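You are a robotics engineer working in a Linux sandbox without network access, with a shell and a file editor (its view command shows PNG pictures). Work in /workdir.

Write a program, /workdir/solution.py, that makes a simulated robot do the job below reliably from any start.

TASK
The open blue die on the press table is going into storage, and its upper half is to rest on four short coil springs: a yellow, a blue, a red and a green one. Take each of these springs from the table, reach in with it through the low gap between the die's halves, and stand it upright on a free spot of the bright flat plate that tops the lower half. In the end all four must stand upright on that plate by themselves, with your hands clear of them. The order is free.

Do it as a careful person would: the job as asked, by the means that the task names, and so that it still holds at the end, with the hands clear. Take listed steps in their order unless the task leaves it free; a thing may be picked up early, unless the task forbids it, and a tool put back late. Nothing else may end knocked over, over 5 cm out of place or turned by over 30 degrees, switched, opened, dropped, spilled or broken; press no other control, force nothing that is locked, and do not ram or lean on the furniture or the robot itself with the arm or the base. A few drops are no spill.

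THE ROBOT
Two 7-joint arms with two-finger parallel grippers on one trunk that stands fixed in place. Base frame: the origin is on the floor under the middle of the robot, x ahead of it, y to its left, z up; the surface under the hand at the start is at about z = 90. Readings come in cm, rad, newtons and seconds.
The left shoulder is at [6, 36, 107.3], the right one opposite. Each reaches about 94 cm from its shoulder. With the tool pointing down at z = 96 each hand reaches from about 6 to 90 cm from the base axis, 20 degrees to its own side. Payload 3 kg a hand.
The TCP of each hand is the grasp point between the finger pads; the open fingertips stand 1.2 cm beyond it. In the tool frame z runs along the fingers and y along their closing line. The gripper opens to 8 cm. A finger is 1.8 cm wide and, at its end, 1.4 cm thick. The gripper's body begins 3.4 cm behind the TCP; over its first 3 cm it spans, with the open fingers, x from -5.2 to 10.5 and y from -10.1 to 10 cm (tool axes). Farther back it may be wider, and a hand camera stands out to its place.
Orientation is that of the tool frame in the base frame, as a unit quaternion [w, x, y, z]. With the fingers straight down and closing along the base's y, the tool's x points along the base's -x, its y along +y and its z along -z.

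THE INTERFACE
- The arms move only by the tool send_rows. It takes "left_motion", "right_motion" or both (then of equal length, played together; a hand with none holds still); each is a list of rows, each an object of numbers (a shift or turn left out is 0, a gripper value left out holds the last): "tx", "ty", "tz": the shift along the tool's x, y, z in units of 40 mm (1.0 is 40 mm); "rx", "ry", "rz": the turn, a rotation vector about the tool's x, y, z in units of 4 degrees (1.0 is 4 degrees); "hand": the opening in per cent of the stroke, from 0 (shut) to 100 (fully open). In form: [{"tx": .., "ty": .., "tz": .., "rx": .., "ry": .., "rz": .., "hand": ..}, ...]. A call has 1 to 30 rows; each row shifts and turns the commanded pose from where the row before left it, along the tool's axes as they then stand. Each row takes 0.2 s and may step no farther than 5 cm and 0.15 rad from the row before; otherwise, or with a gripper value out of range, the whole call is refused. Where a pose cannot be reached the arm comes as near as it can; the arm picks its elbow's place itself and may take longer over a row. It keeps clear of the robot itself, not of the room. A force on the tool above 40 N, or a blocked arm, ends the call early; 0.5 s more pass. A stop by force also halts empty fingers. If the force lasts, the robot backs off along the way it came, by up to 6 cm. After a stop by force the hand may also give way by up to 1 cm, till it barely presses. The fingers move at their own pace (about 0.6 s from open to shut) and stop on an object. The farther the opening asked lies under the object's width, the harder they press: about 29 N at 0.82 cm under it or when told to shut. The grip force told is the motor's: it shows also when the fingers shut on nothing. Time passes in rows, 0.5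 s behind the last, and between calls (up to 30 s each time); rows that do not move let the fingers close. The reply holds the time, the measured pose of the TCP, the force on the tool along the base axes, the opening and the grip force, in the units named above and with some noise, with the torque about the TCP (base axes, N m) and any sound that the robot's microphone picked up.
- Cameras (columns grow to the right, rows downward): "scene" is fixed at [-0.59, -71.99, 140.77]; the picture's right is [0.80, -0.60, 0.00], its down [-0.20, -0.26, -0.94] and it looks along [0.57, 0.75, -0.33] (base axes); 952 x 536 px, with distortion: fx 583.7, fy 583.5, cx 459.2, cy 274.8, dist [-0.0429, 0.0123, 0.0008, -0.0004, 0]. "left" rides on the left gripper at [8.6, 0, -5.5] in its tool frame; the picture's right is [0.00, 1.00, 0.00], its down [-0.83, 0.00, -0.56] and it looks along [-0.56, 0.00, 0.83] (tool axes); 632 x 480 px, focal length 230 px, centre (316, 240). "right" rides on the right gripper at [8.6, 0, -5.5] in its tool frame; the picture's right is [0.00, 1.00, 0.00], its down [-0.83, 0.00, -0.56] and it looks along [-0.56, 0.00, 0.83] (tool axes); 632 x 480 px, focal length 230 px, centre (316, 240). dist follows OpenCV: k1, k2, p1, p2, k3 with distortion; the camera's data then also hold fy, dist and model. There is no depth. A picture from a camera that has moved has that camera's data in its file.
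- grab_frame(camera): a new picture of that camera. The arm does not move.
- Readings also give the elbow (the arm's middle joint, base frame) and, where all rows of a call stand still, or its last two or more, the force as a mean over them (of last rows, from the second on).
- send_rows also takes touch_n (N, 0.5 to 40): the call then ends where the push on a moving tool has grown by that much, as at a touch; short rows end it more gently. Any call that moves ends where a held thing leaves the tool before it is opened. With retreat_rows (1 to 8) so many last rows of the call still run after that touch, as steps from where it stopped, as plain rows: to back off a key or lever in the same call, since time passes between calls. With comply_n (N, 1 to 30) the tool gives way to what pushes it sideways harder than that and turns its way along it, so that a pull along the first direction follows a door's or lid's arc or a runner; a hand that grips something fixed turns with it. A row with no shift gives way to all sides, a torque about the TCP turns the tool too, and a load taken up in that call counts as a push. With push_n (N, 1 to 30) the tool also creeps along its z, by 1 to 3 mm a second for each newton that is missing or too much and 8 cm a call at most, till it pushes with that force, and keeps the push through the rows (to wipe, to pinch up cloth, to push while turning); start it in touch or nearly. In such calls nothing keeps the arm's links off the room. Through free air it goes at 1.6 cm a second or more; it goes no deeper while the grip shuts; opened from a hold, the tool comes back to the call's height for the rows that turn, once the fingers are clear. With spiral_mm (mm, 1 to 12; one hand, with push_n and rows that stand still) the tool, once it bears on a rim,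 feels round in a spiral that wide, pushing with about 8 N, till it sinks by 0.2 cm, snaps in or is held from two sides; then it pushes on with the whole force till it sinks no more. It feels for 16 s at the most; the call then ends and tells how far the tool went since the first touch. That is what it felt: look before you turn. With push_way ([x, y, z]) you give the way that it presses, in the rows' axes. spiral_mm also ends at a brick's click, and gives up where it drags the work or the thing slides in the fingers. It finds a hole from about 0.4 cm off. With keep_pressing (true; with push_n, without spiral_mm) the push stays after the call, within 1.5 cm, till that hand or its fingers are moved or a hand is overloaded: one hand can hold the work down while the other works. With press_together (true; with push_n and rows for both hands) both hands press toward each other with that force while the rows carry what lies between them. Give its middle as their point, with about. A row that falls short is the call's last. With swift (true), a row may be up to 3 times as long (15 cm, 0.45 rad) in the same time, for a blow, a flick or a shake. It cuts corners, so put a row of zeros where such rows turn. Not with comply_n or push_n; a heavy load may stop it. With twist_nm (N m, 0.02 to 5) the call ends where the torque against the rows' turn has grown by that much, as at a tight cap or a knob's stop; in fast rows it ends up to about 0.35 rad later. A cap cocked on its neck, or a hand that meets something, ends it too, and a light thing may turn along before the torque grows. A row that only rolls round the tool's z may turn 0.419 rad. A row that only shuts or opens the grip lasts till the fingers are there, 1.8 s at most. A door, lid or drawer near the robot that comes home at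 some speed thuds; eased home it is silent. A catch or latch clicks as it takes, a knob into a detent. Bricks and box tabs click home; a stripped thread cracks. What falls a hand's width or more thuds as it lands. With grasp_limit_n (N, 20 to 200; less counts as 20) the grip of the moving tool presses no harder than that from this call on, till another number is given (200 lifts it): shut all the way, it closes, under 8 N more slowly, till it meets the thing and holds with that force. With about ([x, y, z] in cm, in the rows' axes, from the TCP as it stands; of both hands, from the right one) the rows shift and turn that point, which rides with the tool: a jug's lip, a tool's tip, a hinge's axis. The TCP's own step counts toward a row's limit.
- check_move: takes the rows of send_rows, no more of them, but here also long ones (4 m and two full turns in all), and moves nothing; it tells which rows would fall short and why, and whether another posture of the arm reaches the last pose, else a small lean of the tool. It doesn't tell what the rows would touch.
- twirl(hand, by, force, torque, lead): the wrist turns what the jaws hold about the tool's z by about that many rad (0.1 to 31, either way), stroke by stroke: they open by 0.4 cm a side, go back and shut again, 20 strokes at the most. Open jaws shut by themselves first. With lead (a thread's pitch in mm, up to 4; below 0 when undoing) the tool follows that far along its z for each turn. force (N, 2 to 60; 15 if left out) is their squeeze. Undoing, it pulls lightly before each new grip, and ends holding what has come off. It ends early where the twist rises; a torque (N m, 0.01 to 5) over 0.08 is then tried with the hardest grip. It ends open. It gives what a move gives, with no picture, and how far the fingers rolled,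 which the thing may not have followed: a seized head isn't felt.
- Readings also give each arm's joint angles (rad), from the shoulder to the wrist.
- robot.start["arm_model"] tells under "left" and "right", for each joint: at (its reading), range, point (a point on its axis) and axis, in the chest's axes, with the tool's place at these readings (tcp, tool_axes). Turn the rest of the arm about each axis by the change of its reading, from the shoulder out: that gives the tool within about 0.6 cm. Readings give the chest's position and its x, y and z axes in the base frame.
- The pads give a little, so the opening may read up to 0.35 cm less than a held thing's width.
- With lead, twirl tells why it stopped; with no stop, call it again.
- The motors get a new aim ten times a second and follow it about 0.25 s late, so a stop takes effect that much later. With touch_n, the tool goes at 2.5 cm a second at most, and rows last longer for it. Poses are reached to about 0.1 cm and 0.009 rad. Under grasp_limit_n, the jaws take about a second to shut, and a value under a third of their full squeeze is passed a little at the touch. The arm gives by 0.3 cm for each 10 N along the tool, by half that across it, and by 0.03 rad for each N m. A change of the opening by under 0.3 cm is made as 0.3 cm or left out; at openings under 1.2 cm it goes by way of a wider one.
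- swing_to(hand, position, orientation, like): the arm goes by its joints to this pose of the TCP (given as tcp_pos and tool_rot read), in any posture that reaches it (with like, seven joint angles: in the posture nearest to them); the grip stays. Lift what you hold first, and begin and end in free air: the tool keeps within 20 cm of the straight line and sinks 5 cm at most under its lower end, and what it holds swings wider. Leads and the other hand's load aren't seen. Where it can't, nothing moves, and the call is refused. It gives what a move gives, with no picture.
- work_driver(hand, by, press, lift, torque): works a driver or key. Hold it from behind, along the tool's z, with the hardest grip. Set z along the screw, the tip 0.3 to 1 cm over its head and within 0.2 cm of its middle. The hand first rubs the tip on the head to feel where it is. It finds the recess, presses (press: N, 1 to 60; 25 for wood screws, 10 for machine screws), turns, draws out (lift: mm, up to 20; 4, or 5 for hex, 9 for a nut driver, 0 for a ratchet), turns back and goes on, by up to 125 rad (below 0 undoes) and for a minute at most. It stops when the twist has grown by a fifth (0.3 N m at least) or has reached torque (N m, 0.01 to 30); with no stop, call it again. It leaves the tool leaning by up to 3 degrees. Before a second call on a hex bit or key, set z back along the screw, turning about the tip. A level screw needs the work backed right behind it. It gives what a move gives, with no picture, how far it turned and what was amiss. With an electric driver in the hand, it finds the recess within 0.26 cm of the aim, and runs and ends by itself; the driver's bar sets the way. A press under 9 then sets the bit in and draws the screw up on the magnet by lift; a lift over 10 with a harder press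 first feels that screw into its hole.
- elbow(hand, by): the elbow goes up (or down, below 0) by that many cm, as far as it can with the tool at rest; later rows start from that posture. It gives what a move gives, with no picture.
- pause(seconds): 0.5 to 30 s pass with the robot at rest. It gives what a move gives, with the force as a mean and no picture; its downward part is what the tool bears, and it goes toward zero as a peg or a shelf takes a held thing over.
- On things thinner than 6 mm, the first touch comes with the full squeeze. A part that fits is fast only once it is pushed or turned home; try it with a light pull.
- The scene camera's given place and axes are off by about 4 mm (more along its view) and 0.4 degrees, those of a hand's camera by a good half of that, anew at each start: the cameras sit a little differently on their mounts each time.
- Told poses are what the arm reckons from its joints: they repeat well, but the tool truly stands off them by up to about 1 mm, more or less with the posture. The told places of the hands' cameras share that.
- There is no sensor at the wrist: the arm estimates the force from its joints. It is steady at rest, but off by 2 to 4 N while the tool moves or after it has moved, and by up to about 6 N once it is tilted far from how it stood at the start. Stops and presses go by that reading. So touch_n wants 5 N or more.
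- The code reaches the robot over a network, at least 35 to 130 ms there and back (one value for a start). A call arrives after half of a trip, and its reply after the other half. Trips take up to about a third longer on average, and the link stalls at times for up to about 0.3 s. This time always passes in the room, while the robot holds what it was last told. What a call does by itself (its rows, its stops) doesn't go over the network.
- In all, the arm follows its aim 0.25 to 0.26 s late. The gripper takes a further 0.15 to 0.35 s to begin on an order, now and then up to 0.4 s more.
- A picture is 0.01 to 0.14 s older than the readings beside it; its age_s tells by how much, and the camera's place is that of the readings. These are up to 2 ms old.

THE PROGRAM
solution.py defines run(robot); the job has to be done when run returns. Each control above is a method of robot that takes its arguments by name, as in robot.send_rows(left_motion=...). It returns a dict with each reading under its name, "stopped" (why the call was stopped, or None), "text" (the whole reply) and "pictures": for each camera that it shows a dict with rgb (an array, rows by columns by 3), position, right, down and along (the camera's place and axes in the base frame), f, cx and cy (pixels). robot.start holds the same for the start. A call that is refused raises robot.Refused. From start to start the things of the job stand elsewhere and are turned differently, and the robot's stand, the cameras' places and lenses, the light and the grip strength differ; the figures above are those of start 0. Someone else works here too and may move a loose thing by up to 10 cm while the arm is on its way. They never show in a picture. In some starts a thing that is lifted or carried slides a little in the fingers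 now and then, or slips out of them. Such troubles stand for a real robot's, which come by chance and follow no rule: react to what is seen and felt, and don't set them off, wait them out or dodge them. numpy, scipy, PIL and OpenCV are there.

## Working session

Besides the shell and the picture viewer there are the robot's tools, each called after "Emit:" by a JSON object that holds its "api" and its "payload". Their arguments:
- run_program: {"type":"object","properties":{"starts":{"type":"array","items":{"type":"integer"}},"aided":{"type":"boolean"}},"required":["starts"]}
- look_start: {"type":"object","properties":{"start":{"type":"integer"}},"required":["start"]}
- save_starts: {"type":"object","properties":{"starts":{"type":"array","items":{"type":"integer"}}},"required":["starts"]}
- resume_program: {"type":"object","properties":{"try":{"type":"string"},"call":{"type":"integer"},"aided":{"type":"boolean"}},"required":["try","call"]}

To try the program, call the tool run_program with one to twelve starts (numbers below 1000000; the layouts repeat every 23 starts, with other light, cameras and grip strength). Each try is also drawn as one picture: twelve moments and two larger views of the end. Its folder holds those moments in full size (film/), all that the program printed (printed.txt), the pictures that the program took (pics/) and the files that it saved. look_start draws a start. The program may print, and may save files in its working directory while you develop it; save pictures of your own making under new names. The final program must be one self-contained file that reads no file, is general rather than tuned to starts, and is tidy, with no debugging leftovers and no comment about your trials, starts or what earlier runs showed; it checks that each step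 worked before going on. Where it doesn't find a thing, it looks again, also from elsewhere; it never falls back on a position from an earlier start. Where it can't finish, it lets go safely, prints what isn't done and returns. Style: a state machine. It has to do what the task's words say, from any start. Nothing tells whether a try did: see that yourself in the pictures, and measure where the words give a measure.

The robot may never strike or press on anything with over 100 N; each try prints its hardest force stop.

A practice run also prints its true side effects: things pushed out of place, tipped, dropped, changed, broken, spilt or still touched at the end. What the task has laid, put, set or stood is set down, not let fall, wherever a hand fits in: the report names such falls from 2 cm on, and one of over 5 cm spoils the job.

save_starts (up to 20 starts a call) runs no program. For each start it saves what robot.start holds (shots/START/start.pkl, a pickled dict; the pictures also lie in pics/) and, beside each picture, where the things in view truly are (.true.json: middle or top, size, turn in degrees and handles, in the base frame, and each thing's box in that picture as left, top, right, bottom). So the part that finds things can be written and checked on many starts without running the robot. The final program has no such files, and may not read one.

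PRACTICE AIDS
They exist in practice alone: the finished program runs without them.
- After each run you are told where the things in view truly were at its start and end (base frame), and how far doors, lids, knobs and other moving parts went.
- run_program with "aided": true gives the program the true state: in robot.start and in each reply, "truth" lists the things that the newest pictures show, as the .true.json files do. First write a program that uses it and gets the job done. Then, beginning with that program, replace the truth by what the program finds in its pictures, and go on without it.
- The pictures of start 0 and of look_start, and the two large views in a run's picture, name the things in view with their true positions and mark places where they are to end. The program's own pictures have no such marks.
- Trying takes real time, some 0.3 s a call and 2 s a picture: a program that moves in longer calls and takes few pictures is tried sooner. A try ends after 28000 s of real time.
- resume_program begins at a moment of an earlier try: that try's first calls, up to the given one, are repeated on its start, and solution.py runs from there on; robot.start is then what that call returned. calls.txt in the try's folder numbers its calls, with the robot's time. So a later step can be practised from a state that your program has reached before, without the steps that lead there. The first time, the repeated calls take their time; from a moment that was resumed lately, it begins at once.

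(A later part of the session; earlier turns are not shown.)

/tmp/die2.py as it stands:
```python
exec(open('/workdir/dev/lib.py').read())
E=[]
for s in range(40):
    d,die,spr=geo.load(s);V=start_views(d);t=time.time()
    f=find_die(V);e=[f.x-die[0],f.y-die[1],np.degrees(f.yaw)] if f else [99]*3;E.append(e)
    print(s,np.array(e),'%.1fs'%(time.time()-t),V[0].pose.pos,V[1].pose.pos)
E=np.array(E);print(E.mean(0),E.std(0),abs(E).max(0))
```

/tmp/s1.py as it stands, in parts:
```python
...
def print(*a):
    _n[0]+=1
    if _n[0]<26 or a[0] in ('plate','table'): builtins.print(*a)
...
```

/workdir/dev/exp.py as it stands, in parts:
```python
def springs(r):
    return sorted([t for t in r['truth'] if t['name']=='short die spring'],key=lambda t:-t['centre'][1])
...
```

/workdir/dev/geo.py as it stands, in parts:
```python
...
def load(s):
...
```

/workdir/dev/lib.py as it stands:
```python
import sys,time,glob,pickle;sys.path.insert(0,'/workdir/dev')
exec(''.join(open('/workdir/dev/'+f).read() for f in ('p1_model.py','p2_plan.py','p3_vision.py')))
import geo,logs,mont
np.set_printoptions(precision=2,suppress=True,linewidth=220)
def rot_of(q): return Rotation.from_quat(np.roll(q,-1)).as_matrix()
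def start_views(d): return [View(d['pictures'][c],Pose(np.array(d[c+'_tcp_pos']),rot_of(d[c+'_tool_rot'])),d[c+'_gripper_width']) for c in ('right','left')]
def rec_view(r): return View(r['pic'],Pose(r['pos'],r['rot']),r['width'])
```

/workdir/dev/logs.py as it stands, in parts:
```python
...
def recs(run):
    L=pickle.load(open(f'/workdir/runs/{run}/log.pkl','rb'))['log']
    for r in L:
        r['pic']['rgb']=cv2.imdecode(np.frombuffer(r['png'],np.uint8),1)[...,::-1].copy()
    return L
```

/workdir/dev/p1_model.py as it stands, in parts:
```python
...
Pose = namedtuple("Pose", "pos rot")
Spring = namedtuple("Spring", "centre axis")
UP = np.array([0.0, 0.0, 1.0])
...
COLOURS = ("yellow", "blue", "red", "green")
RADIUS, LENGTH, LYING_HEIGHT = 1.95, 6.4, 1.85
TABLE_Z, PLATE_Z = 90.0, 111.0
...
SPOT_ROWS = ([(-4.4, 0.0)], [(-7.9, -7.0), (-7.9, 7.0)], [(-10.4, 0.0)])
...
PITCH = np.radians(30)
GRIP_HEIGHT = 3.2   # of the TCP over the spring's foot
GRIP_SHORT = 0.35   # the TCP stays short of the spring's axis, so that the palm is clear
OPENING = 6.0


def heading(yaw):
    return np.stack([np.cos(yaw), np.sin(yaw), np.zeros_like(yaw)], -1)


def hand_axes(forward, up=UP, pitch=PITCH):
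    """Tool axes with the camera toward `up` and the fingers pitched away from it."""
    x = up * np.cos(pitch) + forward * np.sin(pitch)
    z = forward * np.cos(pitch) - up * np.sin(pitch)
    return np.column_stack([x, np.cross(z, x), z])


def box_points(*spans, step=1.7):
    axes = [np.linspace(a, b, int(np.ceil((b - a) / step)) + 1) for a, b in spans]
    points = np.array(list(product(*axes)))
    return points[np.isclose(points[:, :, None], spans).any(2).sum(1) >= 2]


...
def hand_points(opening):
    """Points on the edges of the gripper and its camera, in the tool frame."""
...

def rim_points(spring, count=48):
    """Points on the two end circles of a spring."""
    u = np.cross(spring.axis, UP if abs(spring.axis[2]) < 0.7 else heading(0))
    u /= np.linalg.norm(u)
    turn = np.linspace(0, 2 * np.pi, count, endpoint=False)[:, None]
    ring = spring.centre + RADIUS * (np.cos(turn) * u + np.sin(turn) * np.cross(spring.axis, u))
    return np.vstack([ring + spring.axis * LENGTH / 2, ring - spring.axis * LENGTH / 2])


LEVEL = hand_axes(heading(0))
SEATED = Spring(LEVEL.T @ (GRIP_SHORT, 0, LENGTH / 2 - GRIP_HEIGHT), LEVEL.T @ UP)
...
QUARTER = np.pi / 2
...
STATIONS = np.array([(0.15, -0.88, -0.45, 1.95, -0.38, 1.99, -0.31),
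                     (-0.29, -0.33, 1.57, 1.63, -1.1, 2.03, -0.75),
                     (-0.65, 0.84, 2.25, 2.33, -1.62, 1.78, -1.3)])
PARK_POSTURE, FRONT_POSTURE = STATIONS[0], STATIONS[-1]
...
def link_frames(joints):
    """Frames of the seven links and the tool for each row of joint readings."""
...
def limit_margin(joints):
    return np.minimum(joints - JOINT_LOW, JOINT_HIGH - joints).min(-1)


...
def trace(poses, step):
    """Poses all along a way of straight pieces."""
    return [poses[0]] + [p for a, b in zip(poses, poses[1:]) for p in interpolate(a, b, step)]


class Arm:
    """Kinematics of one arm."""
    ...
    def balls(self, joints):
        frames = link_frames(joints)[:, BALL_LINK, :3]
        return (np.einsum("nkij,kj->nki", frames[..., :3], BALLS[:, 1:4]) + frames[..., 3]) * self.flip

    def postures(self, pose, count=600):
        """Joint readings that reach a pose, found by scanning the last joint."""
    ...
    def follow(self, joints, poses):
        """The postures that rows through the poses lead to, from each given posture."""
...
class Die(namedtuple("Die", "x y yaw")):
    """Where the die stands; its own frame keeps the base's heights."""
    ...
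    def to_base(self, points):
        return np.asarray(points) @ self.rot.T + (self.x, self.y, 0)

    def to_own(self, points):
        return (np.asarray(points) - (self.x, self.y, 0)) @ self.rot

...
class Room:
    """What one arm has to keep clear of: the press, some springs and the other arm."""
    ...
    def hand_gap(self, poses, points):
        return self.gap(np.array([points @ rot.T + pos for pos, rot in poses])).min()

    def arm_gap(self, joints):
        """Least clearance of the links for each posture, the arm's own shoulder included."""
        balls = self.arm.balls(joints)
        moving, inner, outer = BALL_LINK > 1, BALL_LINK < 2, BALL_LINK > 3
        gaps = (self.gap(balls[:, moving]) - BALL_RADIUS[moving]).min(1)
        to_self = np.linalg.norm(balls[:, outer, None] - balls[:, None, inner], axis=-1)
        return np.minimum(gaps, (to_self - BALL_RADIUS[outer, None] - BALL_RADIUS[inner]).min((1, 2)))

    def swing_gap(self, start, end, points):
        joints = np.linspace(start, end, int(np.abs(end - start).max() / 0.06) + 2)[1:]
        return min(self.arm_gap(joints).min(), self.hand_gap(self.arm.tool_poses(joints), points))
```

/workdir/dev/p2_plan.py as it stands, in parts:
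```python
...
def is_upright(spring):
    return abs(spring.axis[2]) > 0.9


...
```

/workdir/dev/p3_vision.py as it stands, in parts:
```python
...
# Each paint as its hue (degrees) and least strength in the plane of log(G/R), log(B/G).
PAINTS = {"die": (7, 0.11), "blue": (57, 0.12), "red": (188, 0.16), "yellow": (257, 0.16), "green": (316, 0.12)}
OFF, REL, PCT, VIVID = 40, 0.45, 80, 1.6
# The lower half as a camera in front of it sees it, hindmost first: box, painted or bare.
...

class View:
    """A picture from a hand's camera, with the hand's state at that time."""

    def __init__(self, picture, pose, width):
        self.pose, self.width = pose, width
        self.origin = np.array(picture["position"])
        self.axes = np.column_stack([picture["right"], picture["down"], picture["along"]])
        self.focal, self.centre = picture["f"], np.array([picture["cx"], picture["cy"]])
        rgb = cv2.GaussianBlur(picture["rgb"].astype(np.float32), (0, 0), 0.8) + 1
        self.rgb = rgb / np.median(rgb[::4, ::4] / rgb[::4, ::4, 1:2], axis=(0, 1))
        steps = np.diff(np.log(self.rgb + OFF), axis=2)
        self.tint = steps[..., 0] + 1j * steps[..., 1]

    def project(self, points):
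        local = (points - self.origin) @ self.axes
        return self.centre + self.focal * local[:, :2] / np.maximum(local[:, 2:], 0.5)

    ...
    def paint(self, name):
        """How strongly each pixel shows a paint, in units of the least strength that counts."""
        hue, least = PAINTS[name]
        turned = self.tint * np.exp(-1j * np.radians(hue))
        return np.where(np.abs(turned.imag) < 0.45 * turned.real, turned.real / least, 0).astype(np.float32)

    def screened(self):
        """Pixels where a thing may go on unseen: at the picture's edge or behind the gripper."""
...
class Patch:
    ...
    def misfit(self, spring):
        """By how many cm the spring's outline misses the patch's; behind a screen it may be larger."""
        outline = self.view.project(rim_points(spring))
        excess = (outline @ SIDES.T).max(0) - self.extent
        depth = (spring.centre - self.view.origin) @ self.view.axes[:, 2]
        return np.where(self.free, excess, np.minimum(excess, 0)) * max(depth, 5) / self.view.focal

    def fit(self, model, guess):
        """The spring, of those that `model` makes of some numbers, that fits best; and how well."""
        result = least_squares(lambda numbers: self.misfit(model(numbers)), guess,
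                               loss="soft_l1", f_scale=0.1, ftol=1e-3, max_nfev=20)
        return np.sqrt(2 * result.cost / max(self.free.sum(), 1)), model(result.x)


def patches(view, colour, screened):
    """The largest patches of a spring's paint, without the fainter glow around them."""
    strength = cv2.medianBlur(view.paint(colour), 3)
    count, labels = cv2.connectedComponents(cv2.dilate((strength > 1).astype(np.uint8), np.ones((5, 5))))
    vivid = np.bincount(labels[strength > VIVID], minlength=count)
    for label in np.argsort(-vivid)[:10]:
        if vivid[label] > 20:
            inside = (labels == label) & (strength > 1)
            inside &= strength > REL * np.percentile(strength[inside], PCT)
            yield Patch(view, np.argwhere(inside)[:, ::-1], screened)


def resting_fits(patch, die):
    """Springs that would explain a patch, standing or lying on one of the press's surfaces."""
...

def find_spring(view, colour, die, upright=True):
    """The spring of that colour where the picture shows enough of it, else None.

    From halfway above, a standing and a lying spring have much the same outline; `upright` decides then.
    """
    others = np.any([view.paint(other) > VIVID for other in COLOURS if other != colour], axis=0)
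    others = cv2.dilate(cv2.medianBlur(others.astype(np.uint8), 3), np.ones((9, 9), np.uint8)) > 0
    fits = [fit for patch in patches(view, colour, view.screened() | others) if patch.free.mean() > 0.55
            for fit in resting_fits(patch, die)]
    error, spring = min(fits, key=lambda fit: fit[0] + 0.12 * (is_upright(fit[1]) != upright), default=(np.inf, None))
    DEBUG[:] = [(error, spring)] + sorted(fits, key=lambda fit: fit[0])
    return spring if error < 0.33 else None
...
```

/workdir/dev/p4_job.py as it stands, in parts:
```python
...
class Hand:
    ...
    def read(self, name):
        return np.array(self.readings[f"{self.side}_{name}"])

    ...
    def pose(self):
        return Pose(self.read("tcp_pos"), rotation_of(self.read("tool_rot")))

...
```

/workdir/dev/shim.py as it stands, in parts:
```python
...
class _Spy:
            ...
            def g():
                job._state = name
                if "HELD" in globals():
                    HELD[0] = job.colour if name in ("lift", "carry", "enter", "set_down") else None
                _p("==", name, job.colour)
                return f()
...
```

```bash
cd /workdir; python3 - <<'E'
s=open('dev/p3_vision.py').read()
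s=s.replace('''PAINTS = {"die": (7, 0.11), "blue": (57, 0.12), "red": (188, 0.16), "yellow": (257, 0.16), "green": (316, 0.12)}
OFF, REL, PCT, VIVID = 40, 0.45, 80, 1.6''','''PAINTS = {"die": (7, 0.08), "blue": (57, 0.1), "red": (188, 0.135), "yellow": (257, 0.135), "green": (316, 0.1)}
VIVID = 1.6''').replace("self.rgb + OFF","self.rgb + 60").replace("REL * np.percentile(strength[inside], PCT)","0.47 * np.percentile(strength[inside], 80)")
a=s.index('def find_spring(')
s=s[:a]+'''def open_patches(view, colour, share):
    """Patches with at least that share of their outline free of the gripper and the other springs."""
    others = np.any([view.paint(other) > VIVID for other in COLOURS if other != colour], axis=0)
    others = cv2.dilate(cv2.medianBlur(others.astype(np.uint8), 3), np.ones((9, 9), np.uint8)) > 0
    return [patch for patch in patches(view, colour, view.screened() | others) if patch.free.mean() > share]


def find_spring(view, colour, die, upright=True):
    """The spring of that colour where the picture shows enough of it, else None.

    From halfway above, a standing and a lying spring have much the same outline; `upright` decides then.
    """
    fits = [fit for patch in open_patches(view, colour, 0.55) for fit in resting_fits(patch, die)]
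    error, spring = min(fits, key=lambda fit: fit[0] + 0.12 * (is_upright(fit[1]) != upright), default=(np.inf, None))
    DEBUG[:] = [(error, spring)] + sorted(fits, key=lambda fit: fit[0])
    return spring if error < 0.33 else None
DEBUG = []


def shown_error(view, colour, spring):
    return min((patch.error(spring) for patch in open_patches(view, colour, 0.25)), default=np.inf)


def held_spring(view, colour):
    """The spring between the fingers, in the tool frame; None if the picture does not show it."""
    pos, rot = view.pose
    fits = [patch.fit(lambda centre: Spring(pos + rot @ centre, rot @ SEATED.axis), SEATED.centre)
            for patch in patches(view, colour, np.zeros(view.tint.shape, bool)) if patch.area > 2000]
    error, spring = min(fits, key=lambda fit: fit[0], default=(np.inf, None))
    DEBUG[:] = [error]
    return Spring(rot.T @ (spring.centre - pos), SEATED.axis) if error < 0.2 else None
'''
s=s.replace('''    def fit(self, model, guess):''','''    def error(self, spring):
        return np.abs(self.misfit(spring)).sum() / max(self.free.sum(), 1)

    def fit(self, model, guess):''')
open('dev/p3_vision.py','w').write(s)
E
cat > /tmp/s3.py <<'E'
exec(open('/workdir/dev/lib.py').read())
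A={};H={}
for run in sorted(glob.glob('/workdir/runs/006*')):
    for r in logs.recs(run.split('/')[-1])[:48]:
        T=[Spring(np.array(t['centre']),UP) for t in r['truth'] or [] if t['name']=='short die spring' and not 20<t['tilt']<160]
        if r['width']>4.5 and r['state'] in ('set_down','inspect','survey'):
            v=rec_view(r)
            for t in T:
                if t.centre[2]>110:
                    e,c=min((shown_error(v,c,t),c) for c in COLOURS)
                    lie=min(shown_error(v,c,Spring(t.centre+5.1*heading(a)-1.35*UP,heading(a))) for a in (0.,np.pi,.4,-.4))
                    A.setdefault('gate' if r['state']=='set_down' else 'front',[]).append((e,lie))
        elif 3<r['width']<4.5:
            v=rec_view(r);t=min(r['truth'],key=lambda t:np.linalg.norm(t.get('centre',(0,0,0))-r['pos']))
            hs=[(h,DEBUG[0]) for c in COLOURS for h in [held_spring(v,c)] if h]
            if len(hs)!=1: print(run[-11:],r['n'],r['state'],len(hs));continue
            H.setdefault(r['state'],[]).append(np.r_[LEVEL@(hs[0][0].centre-r['rot'].T@(t['centre']-r['pos'])),hs[0][1]])
for k,a in A.items(): a=np.array(a);print(k,len(a),np.percentile(a[:,0],[50,90,97,100]),'lying',np.percentile(a[:,1],[0,3,10,50]))
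for k,a in H.items(): a=np.array(a);print(k,len(a),a.mean(0),a.std(0),abs(a).max(0))
E
time python3 /tmp/s3.py; python3 /tmp/die2.py | tail -1
```

```text
/006_start0 20 lift 3
/006_start0 45 enter 2
/006_start0 47 enter 2
/006_start0 49 set_down 2
/006_start0 65 lift 2
/006_start0 67 carry 2
/006_start0 69 enter 2
/006_start0 71 enter 2
/006_start0 73 set_down 2
/006_start0 88 carry 2
/006_start0 90 enter 4
/006_start0 92 enter 4
/006_start0 94 set_down 4
006_start10 15 lift 3
006_start10 17 carry 2
006_start10 36 lift 2
006_start10 38 carry 2
006_start10 40 enter 2
006_start10 42 enter 2
006_start10 44 set_down 2
006_start10 64 enter 2
006_start10 66 enter 2
006_start10 68 set_down 2
006_start10 83 carry 2
006_start10 85 enter 4
006_start10 87 enter 4
006_start10 89 set_down 4
006_start11 15 lift 3
006_start11 40 enter 2
006_start11 42 enter 2
006_start11 44 set_down 2
006_start11 60 lift 2
006_start11 64 enter 2
006_start11 66 enter 2
006_start11 68 set_down 2
006_start11 83 carry 2
006_start11 85 enter 4
006_start11 87 enter 4
006_start11 89 set_down 4
006_start12 13 grip 2
006_start12 15 lift 2
006_start12 40 enter 2
006_start12 42 enter 2
006_start12 44 set_down 2
006_start12 60 lift 2
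/006_start2 20 lift 2
/006_start2 39 grip 2
/006_start2 45 enter 2
/006_start2 47 enter 2
/006_start2 49 set_down 2
/006_start2 82 enter 2
/006_start2 84 enter 2
/006_start2 86 set_down 2
/006_start2 103 carry 2
/006_start2 105 enter 4
/006_start2 107 enter 4
/006_start2 109 set_down 4
/006_start3 15 lift 3
/006_start3 17 carry 2
/006_start3 45 enter 2
/006_start3 47 enter 2
/006_start3 49 set_down 2
/006_start4 15 lift 3
/006_start4 40 enter 2
/006_start4 42 enter 2
/006_start4 44 set_down 2
/006_start4 60 lift 2
/006_start4 62 carry 2
/006_start4 64 enter 3
/006_start4 66 enter 2
/006_start4 68 set_down 2
/006_start4 93 grip 0
/006_start4 97 carry 3
/006_start4 99 enter 4
/006_start4 101 enter 4
/006_start4 103 set_down 4
/006_start5 20 lift 2
/006_start5 22 carry 2
/006_start5 43 carry 2
/006_start5 45 enter 2
/006_start5 47 enter 2
/006_start5 49 set_down 2
/006_start5 67 carry 2
/006_start5 69 enter 3
/006_start5 71 enter 2
/006_start5 73 set_down 2
/006_start5 88 carry 2
/006_start5 90 enter 4
/006_start5 92 enter 4
/006_start5 94 set_down 4
/006_start6 20 lift 3
/006_start6 22 carry 2
/006_start6 45 enter 2
/006_start6 47 enter 2
/006_start6 49 set_down 2
/006_start6 65 lift 2
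/006_start6 67 carry 3
/006_start6 69 enter 2
/006_start6 71 enter 2
/006_start6 73 set_down 2
/006_start6 90 enter 4
/006_start6 92 enter 4
/006_start6 94 set_down 4
/006_start7 15 lift 3
/006_start7 40 enter 2
/006_start7 42 enter 2
/006_start7 44 set_down 2
/006_start7 60 lift 2
/006_start7 62 carry 2
/006_start7 64 enter 2
/006_start7 66 enter 2
/006_start7 68 set_down 2
/006_start7 83 carry 2
/006_start7 85 enter 4
/006_start7 87 enter 4
/006_start7 89 set_down 4
/006_start8 15 lift 4
/006_start8 34 lift 2
/006_start8 53 grip 2
/006_start8 59 enter 2
/006_start8 61 enter 2
/006_start8 63 set_down 2
/006_start8 81 carry 2
/006_start8 83 enter 3
/006_start8 85 enter 2
/006_start8 87 set_down 2
/006_start9 13 grip 2
/006_start9 15 lift 2
/006_start9 36 lift 2
/006_start9 42 enter 2
/006_start9 44 set_down 2
/006_start9 60 lift 2
/006_start9 62 carry 2
/006_start9 64 enter 2
/006_start9 66 enter 2
/006_start9 68 set_down 2
/006_start9 83 carry 2
/006_start9 85 enter 4
/006_start9 87 enter 4
/006_start9 89 set_down 4
gate 98 [0.48 0.78 1.22 5.23] lying [0.29 0.68 1.04 1.36]
front 52 [0.47 1.87 2.37 4.16] lying [0.69 0.75 0.92 1.21]
grip 45 [ 0.11 -0.08 -0.34  0.04] [0.64 0.8  0.29 0.03] [4.16 5.3  1.06 0.19]
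carry 22 [ 0.08 -0.04 -0.39  0.03] [0.16 0.14 0.36 0.  ] [0.43 0.35 1.16 0.04]
enter 25 [ 0.02 -0.02 -0.29  0.03] [0.19 0.12 0.34 0.  ] [0.45 0.26 1.05 0.04]
set_down 12 [ 0.02 -0.   -0.28  0.03] [0.19 0.12 0.34 0.  ] [0.41 0.27 1.03 0.04]
lift 26 [ 0.04  0.04 -0.34  0.04] [0.15 0.19 0.28 0.03] [0.34 0.52 1.05 0.19]
[-0.02  0.21  0.34] [0.15 0.24 0.27] [0.25 1.   0.87]
real	0m28.452s
user	0m34.502s
sys	0m2.105s
```

```bash
cd /workdir; python3 - <<'E'
s=open('dev/p3_vision.py').read()
a=s.index('def shown_error(');b=s.index('def held_spring')
s=s[:a]+'''def stands_there(view, colour, spring):
    """Whether the paint shows all round the spring's top and, unless another hides it, at its foot."""
    def painted(name, points):
        return sample(cv2.dilate(cv2.medianBlur(view.paint(name), 3), np.ones((5, 5))), view.project(points))

    toward = (view.origin - spring.centre) * (1, 1, 0)
    foot = spring.centre + toward * RADIUS / np.linalg.norm(toward) - np.outer((2, 2.4, 2.8), UP)
    DEBUG[:] = [np.mean(painted(colour, ring_points(spring, 1.6, 3, 24)) > 0.7), max(np.median(painted(name, foot)) for name in COLOURS)]
    return DEBUG[0] > 0.7 and DEBUG[1] > VIVID


'''+s[b:]
s=s.replace('''    def error(self, spring):
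        return np.abs(self.misfit(spring)).sum() / max(self.free.sum(), 1)

''','')
s=s.replace('''class View:''','''def sample(image, pixels):
    return cv2.remap(image, pixels[None].astype(np.float32), None, cv2.INTER_LINEAR)[0]


class View:''')
a=s.index('def held_spring')
s=s[:a]+'''def held_spring(view, colour):
    """The spring between the fingers; None if the picture does not show it there."""
    pos, rot = view.pose
    seat, axis = pos + rot @ SEATED.centre, rot @ SEATED.axis
    for patch in patches(view, colour, np.zeros(view.tint.shape, bool)):
        error, spring = patch.fit(lambda centre: Spring(centre, axis), seat)
        if error < 0.2 and np.linalg.norm(spring.centre - seat) < 2.5:
            return spring
    return None


def top_gloss(view, colour):
    """Round the near end of a held spring, how sharply its gloss rises clockwise."""
    spring = held_spring(view, colour)
    if spring is None:
        return np.zeros(180)
    rgb = sum(sample(view.rgb, view.project(ring_points(spring, radius, LENGTH / 2, 180))) for radius in RR)
    pale = np.log(rgb.min(1) / rgb.max(1))
    return pale
RR = (1.4, 1.5, 1.6, 1.7)
'''
open('dev/p3_vision.py','w').write(s)
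s=open('dev/p1_model.py').read()
a=s.index('def rim_points');b=s.index('LEVEL = hand_axes')
s=s[:a]+'''def ring_points(spring, radius, height, count):
    """Points on a circle round a spring's axis, counterclockwise as seen from its top."""
    u = np.cross(spring.axis, UP if abs(spring.axis[2]) < 0.7 else heading(0))
    u /= np.linalg.norm(u)
    turn = np.linspace(0, 2 * np.pi, count, endpoint=False)[:, None]
    return spring.centre + height * spring.axis + radius * (np.cos(turn) * u + np.sin(turn) * np.cross(spring.axis, u))


def rim_points(spring, count=48):
    return np.vstack([ring_points(spring, RADIUS, end * LENGTH / 2, count) for end in (1, -1)])


'''+s[b:]
open('dev/p1_model.py','w').write(s)
E
cat > /tmp/s3.py <<'E'
exec(open('/workdir/dev/lib.py').read())
A={};G=[]
for run in sorted(glob.glob('/workdir/runs/00[56]*')):
    for r in logs.recs(run.split('/')[-1])[:52]:
        T=[Spring(np.array(t['centre']),UP) for t in r['truth'] or [] if t['name']=='short die spring' and not 20<t['tilt']<160]
        if r['width']>4.5 and r['state'] in ('set_down','inspect','survey'):
            v=rec_view(r)
            for t in T:
                if t.centre[2]>110:
                    t=Spring(t.centre+np.r_[np.random.randn(2)*0.2,0],UP)
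                    e=sorted((stands_there(v,c,t),*DEBUG)[1:] for c in COLOURS)
                    A.setdefault('gate' if r['state']=='set_down' else 'front',[]).append(e[-1]+e[-2])
        elif 3<r['width']<4.5:
            v=rec_view(r);t=min(r['truth'],key=lambda t:np.linalg.norm(t.get('centre',(0,0,0))-r['pos']))
            cs=[c for c in COLOURS if held_spring(v,c)]
            if len(cs)!=1: print(run[-11:],r['n'],r['state'],len(cs));continue
            G.append((run[14:],r['n'],r['state'],cs[0],t['tilt'],top_gloss(v,cs[0])))
for k,a in A.items(): a=np.array(a);print(k,len(a),'top',np.percentile(a[:,0],[0,3,10,50]),'foot',np.percentile(a[:,1],[0,3,10,50]),'other',np.percentile(a[:,2],[90,100]))
pickle.dump(G,open('/tmp/G.pkl','wb'))
E
time python3 /tmp/s3.py
cat > /tmp/s4.py <<'E'
import pickle,numpy as np
from scipy.ndimage import gaussian_filter1d as g
np.set_printoptions(precision=2,suppress=True,linewidth=200)
G=pickle.load(open('/tmp/G.pkl','rb'))
def sc(p,s1=1,s2=3):
    d=-(g(p,s1,order=1,mode='wrap')-g(p,s2,order=1,mode='wrap'));d=d/np.median(np.abs(d));return d.max()+d.min(),d.max(),d.min()
for st in ('grip','lift','carry','enter','set_down'):
    a=np.array([sc(x[5])[0] for x in G if x[2]==st and x[4]<20]);b=[round(sc(x[5])[0],1) for x in G if x[2]==st and x[4]>160]
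    print(st,len(a),np.percentile(a,[0,3,10,25,50]),(a<0).sum(),b)
E
python3 /tmp/s4.py
```

```text
/006_start4 34 grip 0
/006_start4 93 grip 0
gate 114 top [0.42 0.5  0.67 0.96] foot [1.71 2.17 2.32 2.94] other [0.17 0.46]
front 68 top [0.   0.42 0.67 0.88] foot [1.69 1.77 2.   2.67] other [0.33 0.42]
grip 55 [-2.44 -0.98 -0.46  2.44  6.31] 7 []
lift 52 [-0.13  0.21  1.77  4.44 10.55] 1 []
carry 48 [-1.38 -0.78  0.57  3.78 11.24] 4 [np.float32(-0.4), np.float32(-14.5)]
enter 96 [-1.61  0.42  3.22  7.71 16.17] 1 [np.float32(0.4), np.float32(-1.1), np.float32(-15.1), np.float32(-19.2)]
set_down 48 [ 1.31  3.45  4.43  7.42 16.77] 0 [np.float32(1.1), np.float32(-18.9)]
real	0m34.915s
user	0m44.848s
sys	0m1.879s
```

```bash
cd /workdir; cp dev/p2_plan.py dev/p2_old.py; cat > dev/p2_plan.py <<'E'


# ---------------------------------------------------------------- planning

# The hand's pitch, the spring's place in the tool frame, and its width between the fingers.
Grip = namedtuple("Grip", "pitch seat width")
Plan = namedtuple("Plan", "quality way posture grip")
NO_PLAN = Plan(-np.inf, None, None, None)
STANDING_GRIP = Grip(PITCH, SEATED, 3.75)
ROOMY = 0.75
PLAY = 2.25      # the open fingers are so much wider than what they take
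CARRY_GAP = 0.85  # between a spring and the surface that it is about to be set on
GATE_Z = 118.5   # of the TCP in front of the die


def is_upright(spring):
    return abs(spring.axis[2]) > 0.9


def can_stand(grip):
    """Whether a spring in this grip can be carried into the die."""
    return grip.seat.centre is SEATED.centre


def opening_for(grip):
    return min(grip.width + PLAY, 8)


def outline(grip, holding):
    """Points of the hand that is set for a grip, with or without its spring."""
    points = hand_points(opening_for(grip))
    return np.vstack([points, rim_points(grip.seat, 12)]) if holding else points


def carried(pose, seat):
    return Spring(pose.pos + pose.rot @ seat.centre, pose.rot @ seat.axis)


def best(plans):
    """The first plan that has room enough, else the one with most."""
    chosen = NO_PLAN
    for plan in plans:
        if plan.quality > chosen.quality:
            chosen = plan
        if chosen.quality > ROOMY:
            break
    return chosen


def fan(widest, step):
    """Angles up to so many degrees either way, the smallest first."""
    return np.radians(sorted(range(-widest, widest + 1, step), key=abs))


def swing_room(room, start, end, points):
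    """Clearance of a swing by the joints; none where the robot would take another way."""
    line = link_frames(np.linspace(start, end, 12))[:, -1, :3, 3]
    sag = min(line[0, 2], line[-1, 2]) - line[:, 2].min()
    bow = np.linalg.norm(line - np.linspace(line[0], line[-1], 12), axis=1).max()
    return min(room.swing_gap(start, end, points), 2 * (4.8 - sag), 19 - bow)


def plan_route(room, start, end, points):
    """Postures to swing through: the shortest route with room to spare, else the one with most."""
    via, front = STATIONS[1:]
    rated = []
    for route in ([], [front], [via], [via, front], [front, via]):
        legs = zip([start] + route, route + [end])
        rated.append((min(swing_room(room, a, b, points) for a, b in legs), route + [end]))
        if rated[-1][0] > 2.5:
            break
    return max(rated, key=lambda entry: entry[0])


def rate_tracks(room, tracks):
    """Near 1 where an arm's links and joints have room to spare all along a track; 0 where they have none."""
    links = room.arm_gap(tracks.reshape(-1, 7)).reshape(len(tracks), -1).min(1)
    return np.minimum(np.minimum(links / 4, limit_margin(tracks).min(1) / 0.3), 1)


def way_to(die, goal):
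    """A far and a near pose that lead to a goal: from above on the table, from the front on the plate."""
    x, y, z = die.to_own(goal.pos)
    if z < PLATE_Z:
        near = goal.pos - 5 * goal.rot[:, 2] + 4.5 * UP
        return [Pose(near + 7 * UP, goal.rot), Pose(near, goal.rot), goal]
    ahead = die.rot.T @ np.cross(goal.rot[:, 1], UP)
    stops = ((-30, GATE_Z), (min(x - 6, -15), PLATE_Z + CARRY_GAP + GRIP_HEIGHT))
    slope = ahead[1] / max(ahead[0], 0.5)
    return [Pose(die.to_base((at, y + (at - x) * slope, height)), goal.rot) for at, height in stops] + [goal]


def plan_reach(room, centre, yaw, grip, holding):
    """Rates the way that brings a grip's seat to a point, and picks the posture to begin it in."""
    rot = hand_axes(yaw, grip.pitch)
    way = way_to(room.die, Pose(centre - rot @ grip.seat.centre, rot))
    poses, points = trace(way[::-1], 3), outline(grip, holding)
    hand = room.hand_gap(poses, points) / 0.6
    joints = room.arm.postures(way[-1]) if hand > 0 else []
    if len(joints) == 0:
        return NO_PLAN
    tracks = room.arm.follow(joints, poses)
    quality = np.minimum(rate_tracks(room, tracks), hand) - 0.08 * np.linalg.norm(tracks[:, -1] - FRONT_POSTURE, axis=1)
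    return max((Plan(min(quality[i], plan_route(room, FRONT_POSTURE, tracks[i, -1], points)[0] / 2.5),
                     way, tracks[i, -1], grip) for i in np.argsort(-quality)[:3] if quality[i] > 0),
               key=lambda plan: plan.quality, default=NO_PLAN)


def plan_pick(room, spring):
    """Takes a spring so that it can be stood: with the camera at the end that is to be up."""
    if is_upright(spring):
        grip = STANDING_GRIP._replace(seat=Spring(SEATED.centre, SEATED.axis * np.sign(spring.axis[2])))
        return best(plan_reach(room, spring.centre, yaw, grip, False) for yaw in fan(70, 10))
    return plan_reach(room, spring.centre, yaw_of(spring.axis), STANDING_GRIP._replace(pitch=PITCH + QUARTER), False)


def plan_fetch(room, spring):
    """Takes a lying spring in any way at all, across or by its ends, to lay it down elsewhere."""
    def plans():
        for quarters, pitch in product((0, 2, 1, 3), np.radians((90, 60, 40))):
            yaw = yaw_of(spring.axis) + quarters * QUARTER
            seat = Spring(np.array([0, 0, 0.6]), hand_axes(yaw, pitch).T @ spring.axis)
            yield plan_reach(room, spring.centre, yaw, Grip(pitch, seat, LENGTH if quarters % 2 else 3.75), False)

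    return best(plans())


def plan_place(room):
    """Stands a spring on the hindmost free spot of the plate that the hand can reach."""
    for row in SPOT_ROWS:
        spots = [room.die.to_base((x, y, PLATE_Z + LENGTH / 2 + CARRY_GAP)) for x, y in row]
        spots = [spot for spot in spots if all(np.linalg.norm(other.centre - spot) > 5 for other in room.springs)]
        if spots:
            return best(plan_reach(room, spot, room.die.yaw + yaw, STANDING_GRIP, True)
                        for yaw in fan(25, 5) for spot in spots)
    return NO_PLAN


def plan_put_down(room, grip):
    """Puts a spring on the table where it can be taken anew, its top toward the camera."""
    def plans():
        for y, yaw in product((0, -9, 7, 24, -30), fan(180, 30)):
            axis = hand_axes(yaw, grip.pitch) @ grip.seat.axis
            spring = Spring(room.die.to_base((-40, y, TABLE_Z + (LENGTH / 2 if abs(axis[2]) > 0.9 else LYING_HEIGHT))), axis)
            plan = plan_reach(room, spring.centre + CARRY_GAP * UP, yaw, grip, True)
            if plan.quality > 0:
                yield plan._replace(quality=1.4 * min(plan.quality, plan_pick(room, spring).quality))

    return best(plans())
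E
python3 - <<'E'
s=open('/workdir/dev/p1_model.py').read()
a=s.index('def hand_axes');b=s.index('def box_points')
s=s[:a]+'''def yaw_of(direction):
    return np.arctan2(direction[1], direction[0])


def hand_axes(yaw, pitch):
    """Tool axes with the fingers pitched down from a heading and the camera above or ahead of them."""
    x = UP * np.cos(pitch) + heading(yaw) * np.sin(pitch)
    z = heading(yaw) * np.cos(pitch) - UP * np.sin(pitch)
    return np.column_stack([x, np.cross(z, x), z])


'''+s[b:]
s=s.replace("LEVEL = hand_axes(heading(0))","LEVEL = hand_axes(0.0, PITCH)").replace("OPENING = 6.0\n","")
open('/workdir/dev/p1_model.py','w').write(s)
E
cat > /tmp/t5.py <<'E'
exec(open('/workdir/dev/lib.py').read())
R,L=Arm('right'),Arm('left')
rng=np.random.default_rng(int(sys.argv[1]))
def d(p): 
    return '%.2f(p%d,y%d,w%d,%.1f)'%(p.quality,np.degrees(p.grip.pitch).round(),np.degrees(yaw_of(np.cross(p.way[0].rot[:,1],UP))).round(),p.grip.width,np.linalg.norm(p.posture-FRONT_POSTURE)) if p.way else '-'
for k in range(int(sys.argv[2])):
    die=Die(rng.choice([78,83,88]),rng.choice([-2,3,8]),0);c=die.to_base((rng.uniform(-51,-27.5),rng.uniform(-45,40),91.85));yaw=rng.uniform(-np.pi,np.pi)
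    s=Spring(c,heading(yaw));out=[];t=time.time()
    for a,b in ((R,L),(L,R)):
        room=Room(a,die,[],b.balls(PARK_POSTURE[None])[0]);p=plan_pick(room,s);o=d(p)
        if p.quality<0.3:
            f=plan_fetch(room,s);o+=' F'+d(f)
            if f.way: o+=' L'+d(plan_put_down(room,f.grip))
        out.append(o)
    print(int(die.x),die.to_own(c)[:2].round(),round(np.degrees(yaw)),' || '.join(out),'%.1fs'%(time.time()-t),flush=True)
E
python3 /tmp/t5.py 0 30
```

```text
88 [-45. -42.] -174 - F0.76(p40,y96,w6,1.2) L1.23(p40,y180,w6,0.5) || 0.11(p120,y6,w3,5.0) F0.79(p60,y96,w6,2.7) L1.14(p60,y180,w6,0.5) 0.8s
78 [-30.   7.] 83 - F0.92(p40,y173,w6,1.0) L1.14(p40,y180,w6,0.5) || - F0.63(p60,y173,w6,1.0) L1.21(p60,y180,w6,0.4) 1.8s
83 [-29.  24.] -179 0.74(p120,y1,w3,3.3) || 0.64(p120,y1,w3,2.7) 0.1s
83 [-50.  17.] -117 0.81(p120,y63,w3,2.4) || - F0.81(p60,y-27,w6,2.4) L1.15(p60,y180,w6,0.7) 0.3s
78 [-38. -20.] -28 - F0.93(p90,y152,w3,0.9) L1.16(p90,y-120,w3,1.5) || - F0.90(p90,y152,w3,1.2) L1.21(p90,y120,w3,1.6) 0.8s
83 [-48.  12.] 53 0.84(p120,y-127,w3,2.0) || 0.70(p120,y-127,w3,1.4) 0.1s
78 [-42.  40.] 173 - F0.79(p60,y-97,w6,2.6) L1.16(p60,y180,w6,0.4) || - F-0.66(p60,y83,w6,4.1) L1.17(p60,y180,w6,0.5) 0.6s
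83 [-36.  14.] -40 - F0.87(p90,y140,w3,1.6) L1.14(p90,y-120,w3,1.6) || - F0.86(p90,y140,w3,1.7) L1.19(p90,y120,w3,1.6) 0.8s
88 [-34.  -0.] -68 - F0.86(p40,y112,w3,1.6) L0.86(p40,y-120,w3,4.9) || - F0.83(p60,y112,w3,2.1) L1.15(p60,y120,w3,1.7) 1.1s
83 [-30.  34.] -51 - F0.52(p40,y-141,w6,2.2) L1.22(p40,y180,w6,0.4) || - F0.41(p60,y-141,w6,1.1) L1.16(p60,y180,w6,0.5) 0.3s
88 [-43.   6.] -58 0.89(p120,y122,w3,1.3) || 0.85(p120,y122,w3,1.9) 0.1s
88 [-30. -26.] 44 - F0.83(p60,y-136,w3,2.1) L1.14(p60,y-120,w3,1.7) || - F0.13(p40,y134,w6,1.6) L1.23(p40,y180,w6,0.5) 0.7s
78 [-31.  22.] -94 - F0.91(p60,y176,w6,1.1) L1.06(p60,y180,w6,0.5) || - F0.62(p90,y-4,w6,2.6) L1.21(p90,y180,w6,0.8) 0.3s
88 [-50. -16.] -126 0.07(p120,y54,w3,2.2) F0.84(p90,y54,w3,2.0) L1.11(p90,y-120,w3,1.8) || 0.68(p120,y54,w3,4.0) 0.5s
88 [-32. -25.] -161 0.81(p120,y19,w3,2.4) || 0.70(p120,y19,w3,3.8) 0.1s
83 [-46. -37.] 29 0.85(p120,y-151,w3,1.8) || 0.82(p120,y-151,w3,2.3) 0.0s
88 [-35. -28.] 159 0.60(p120,y-21,w3,3.0) || 0.76(p120,y-21,w3,3.0) 0.1s
78 [-49.   8.] 154 0.70(p120,y-26,w3,3.7) || - F0.80(p60,y-26,w3,2.5) L0.98(p60,y90,w3,2.3) 0.6s
83 [-29.  -3.] -27 - F0.30(p40,y153,w3,0.7) L1.14(p40,y-120,w3,2.4) || - F0.26(p40,y153,w3,1.2) L0.86(p40,y120,w3,2.6) 1.0s
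88 [-28.  36.] -14 - F- || - F0.65(p40,y166,w3,2.7) L0.84(p40,y120,w3,5.0) 0.6s
88 [-39.  -0.] 103 0.64(p120,y-77,w3,4.5) || 0.86(p120,y-77,w3,1.7) 0.1s
78 [-34.  15.] 156 0.71(p120,y-24,w3,3.6) || - F0.82(p90,y-24,w3,2.3) L1.20(p90,y120,w3,1.5) 0.4s
78 [-34.  34.] 168 0.69(p120,y-12,w3,3.9) || - F0.67(p90,y-12,w3,2.4) L1.19(p90,y120,w3,1.5) 0.5s
88 [-31.  38.] 165 - F- || 0.81(p120,y-15,w3,2.4) 0.1s
83 [-28.  31.] 116 - F- || - F- 0.0s
78 [-46.  23.] 152 - F0.88(p90,y152,w3,1.6) L1.04(p90,y180,w3,0.8) || - F0.80(p60,y-28,w3,2.5) L0.98(p60,y90,w3,2.3) 0.7s
88 [-38.  -7.] 155 0.71(p120,y-25,w3,3.6) || 0.79(p120,y-25,w3,2.7) 0.1s
88 [-34.   7.] -170 0.78(p120,y10,w3,2.8) || 0.75(p120,y10,w3,3.2) 0.1s
88 [-51.  19.] 5 0.28(p120,y-175,w3,2.3) F0.86(p90,y-175,w3,1.7) L1.11(p90,y-120,w3,1.8) || 0.88(p120,y-175,w3,1.6) 0.4s
88 [-49.  27.] -156 0.75(p120,y24,w3,3.1) || - F0.77(p60,y24,w3,2.8) L1.18(p60,y120,w3,2.0) 0.4s
```

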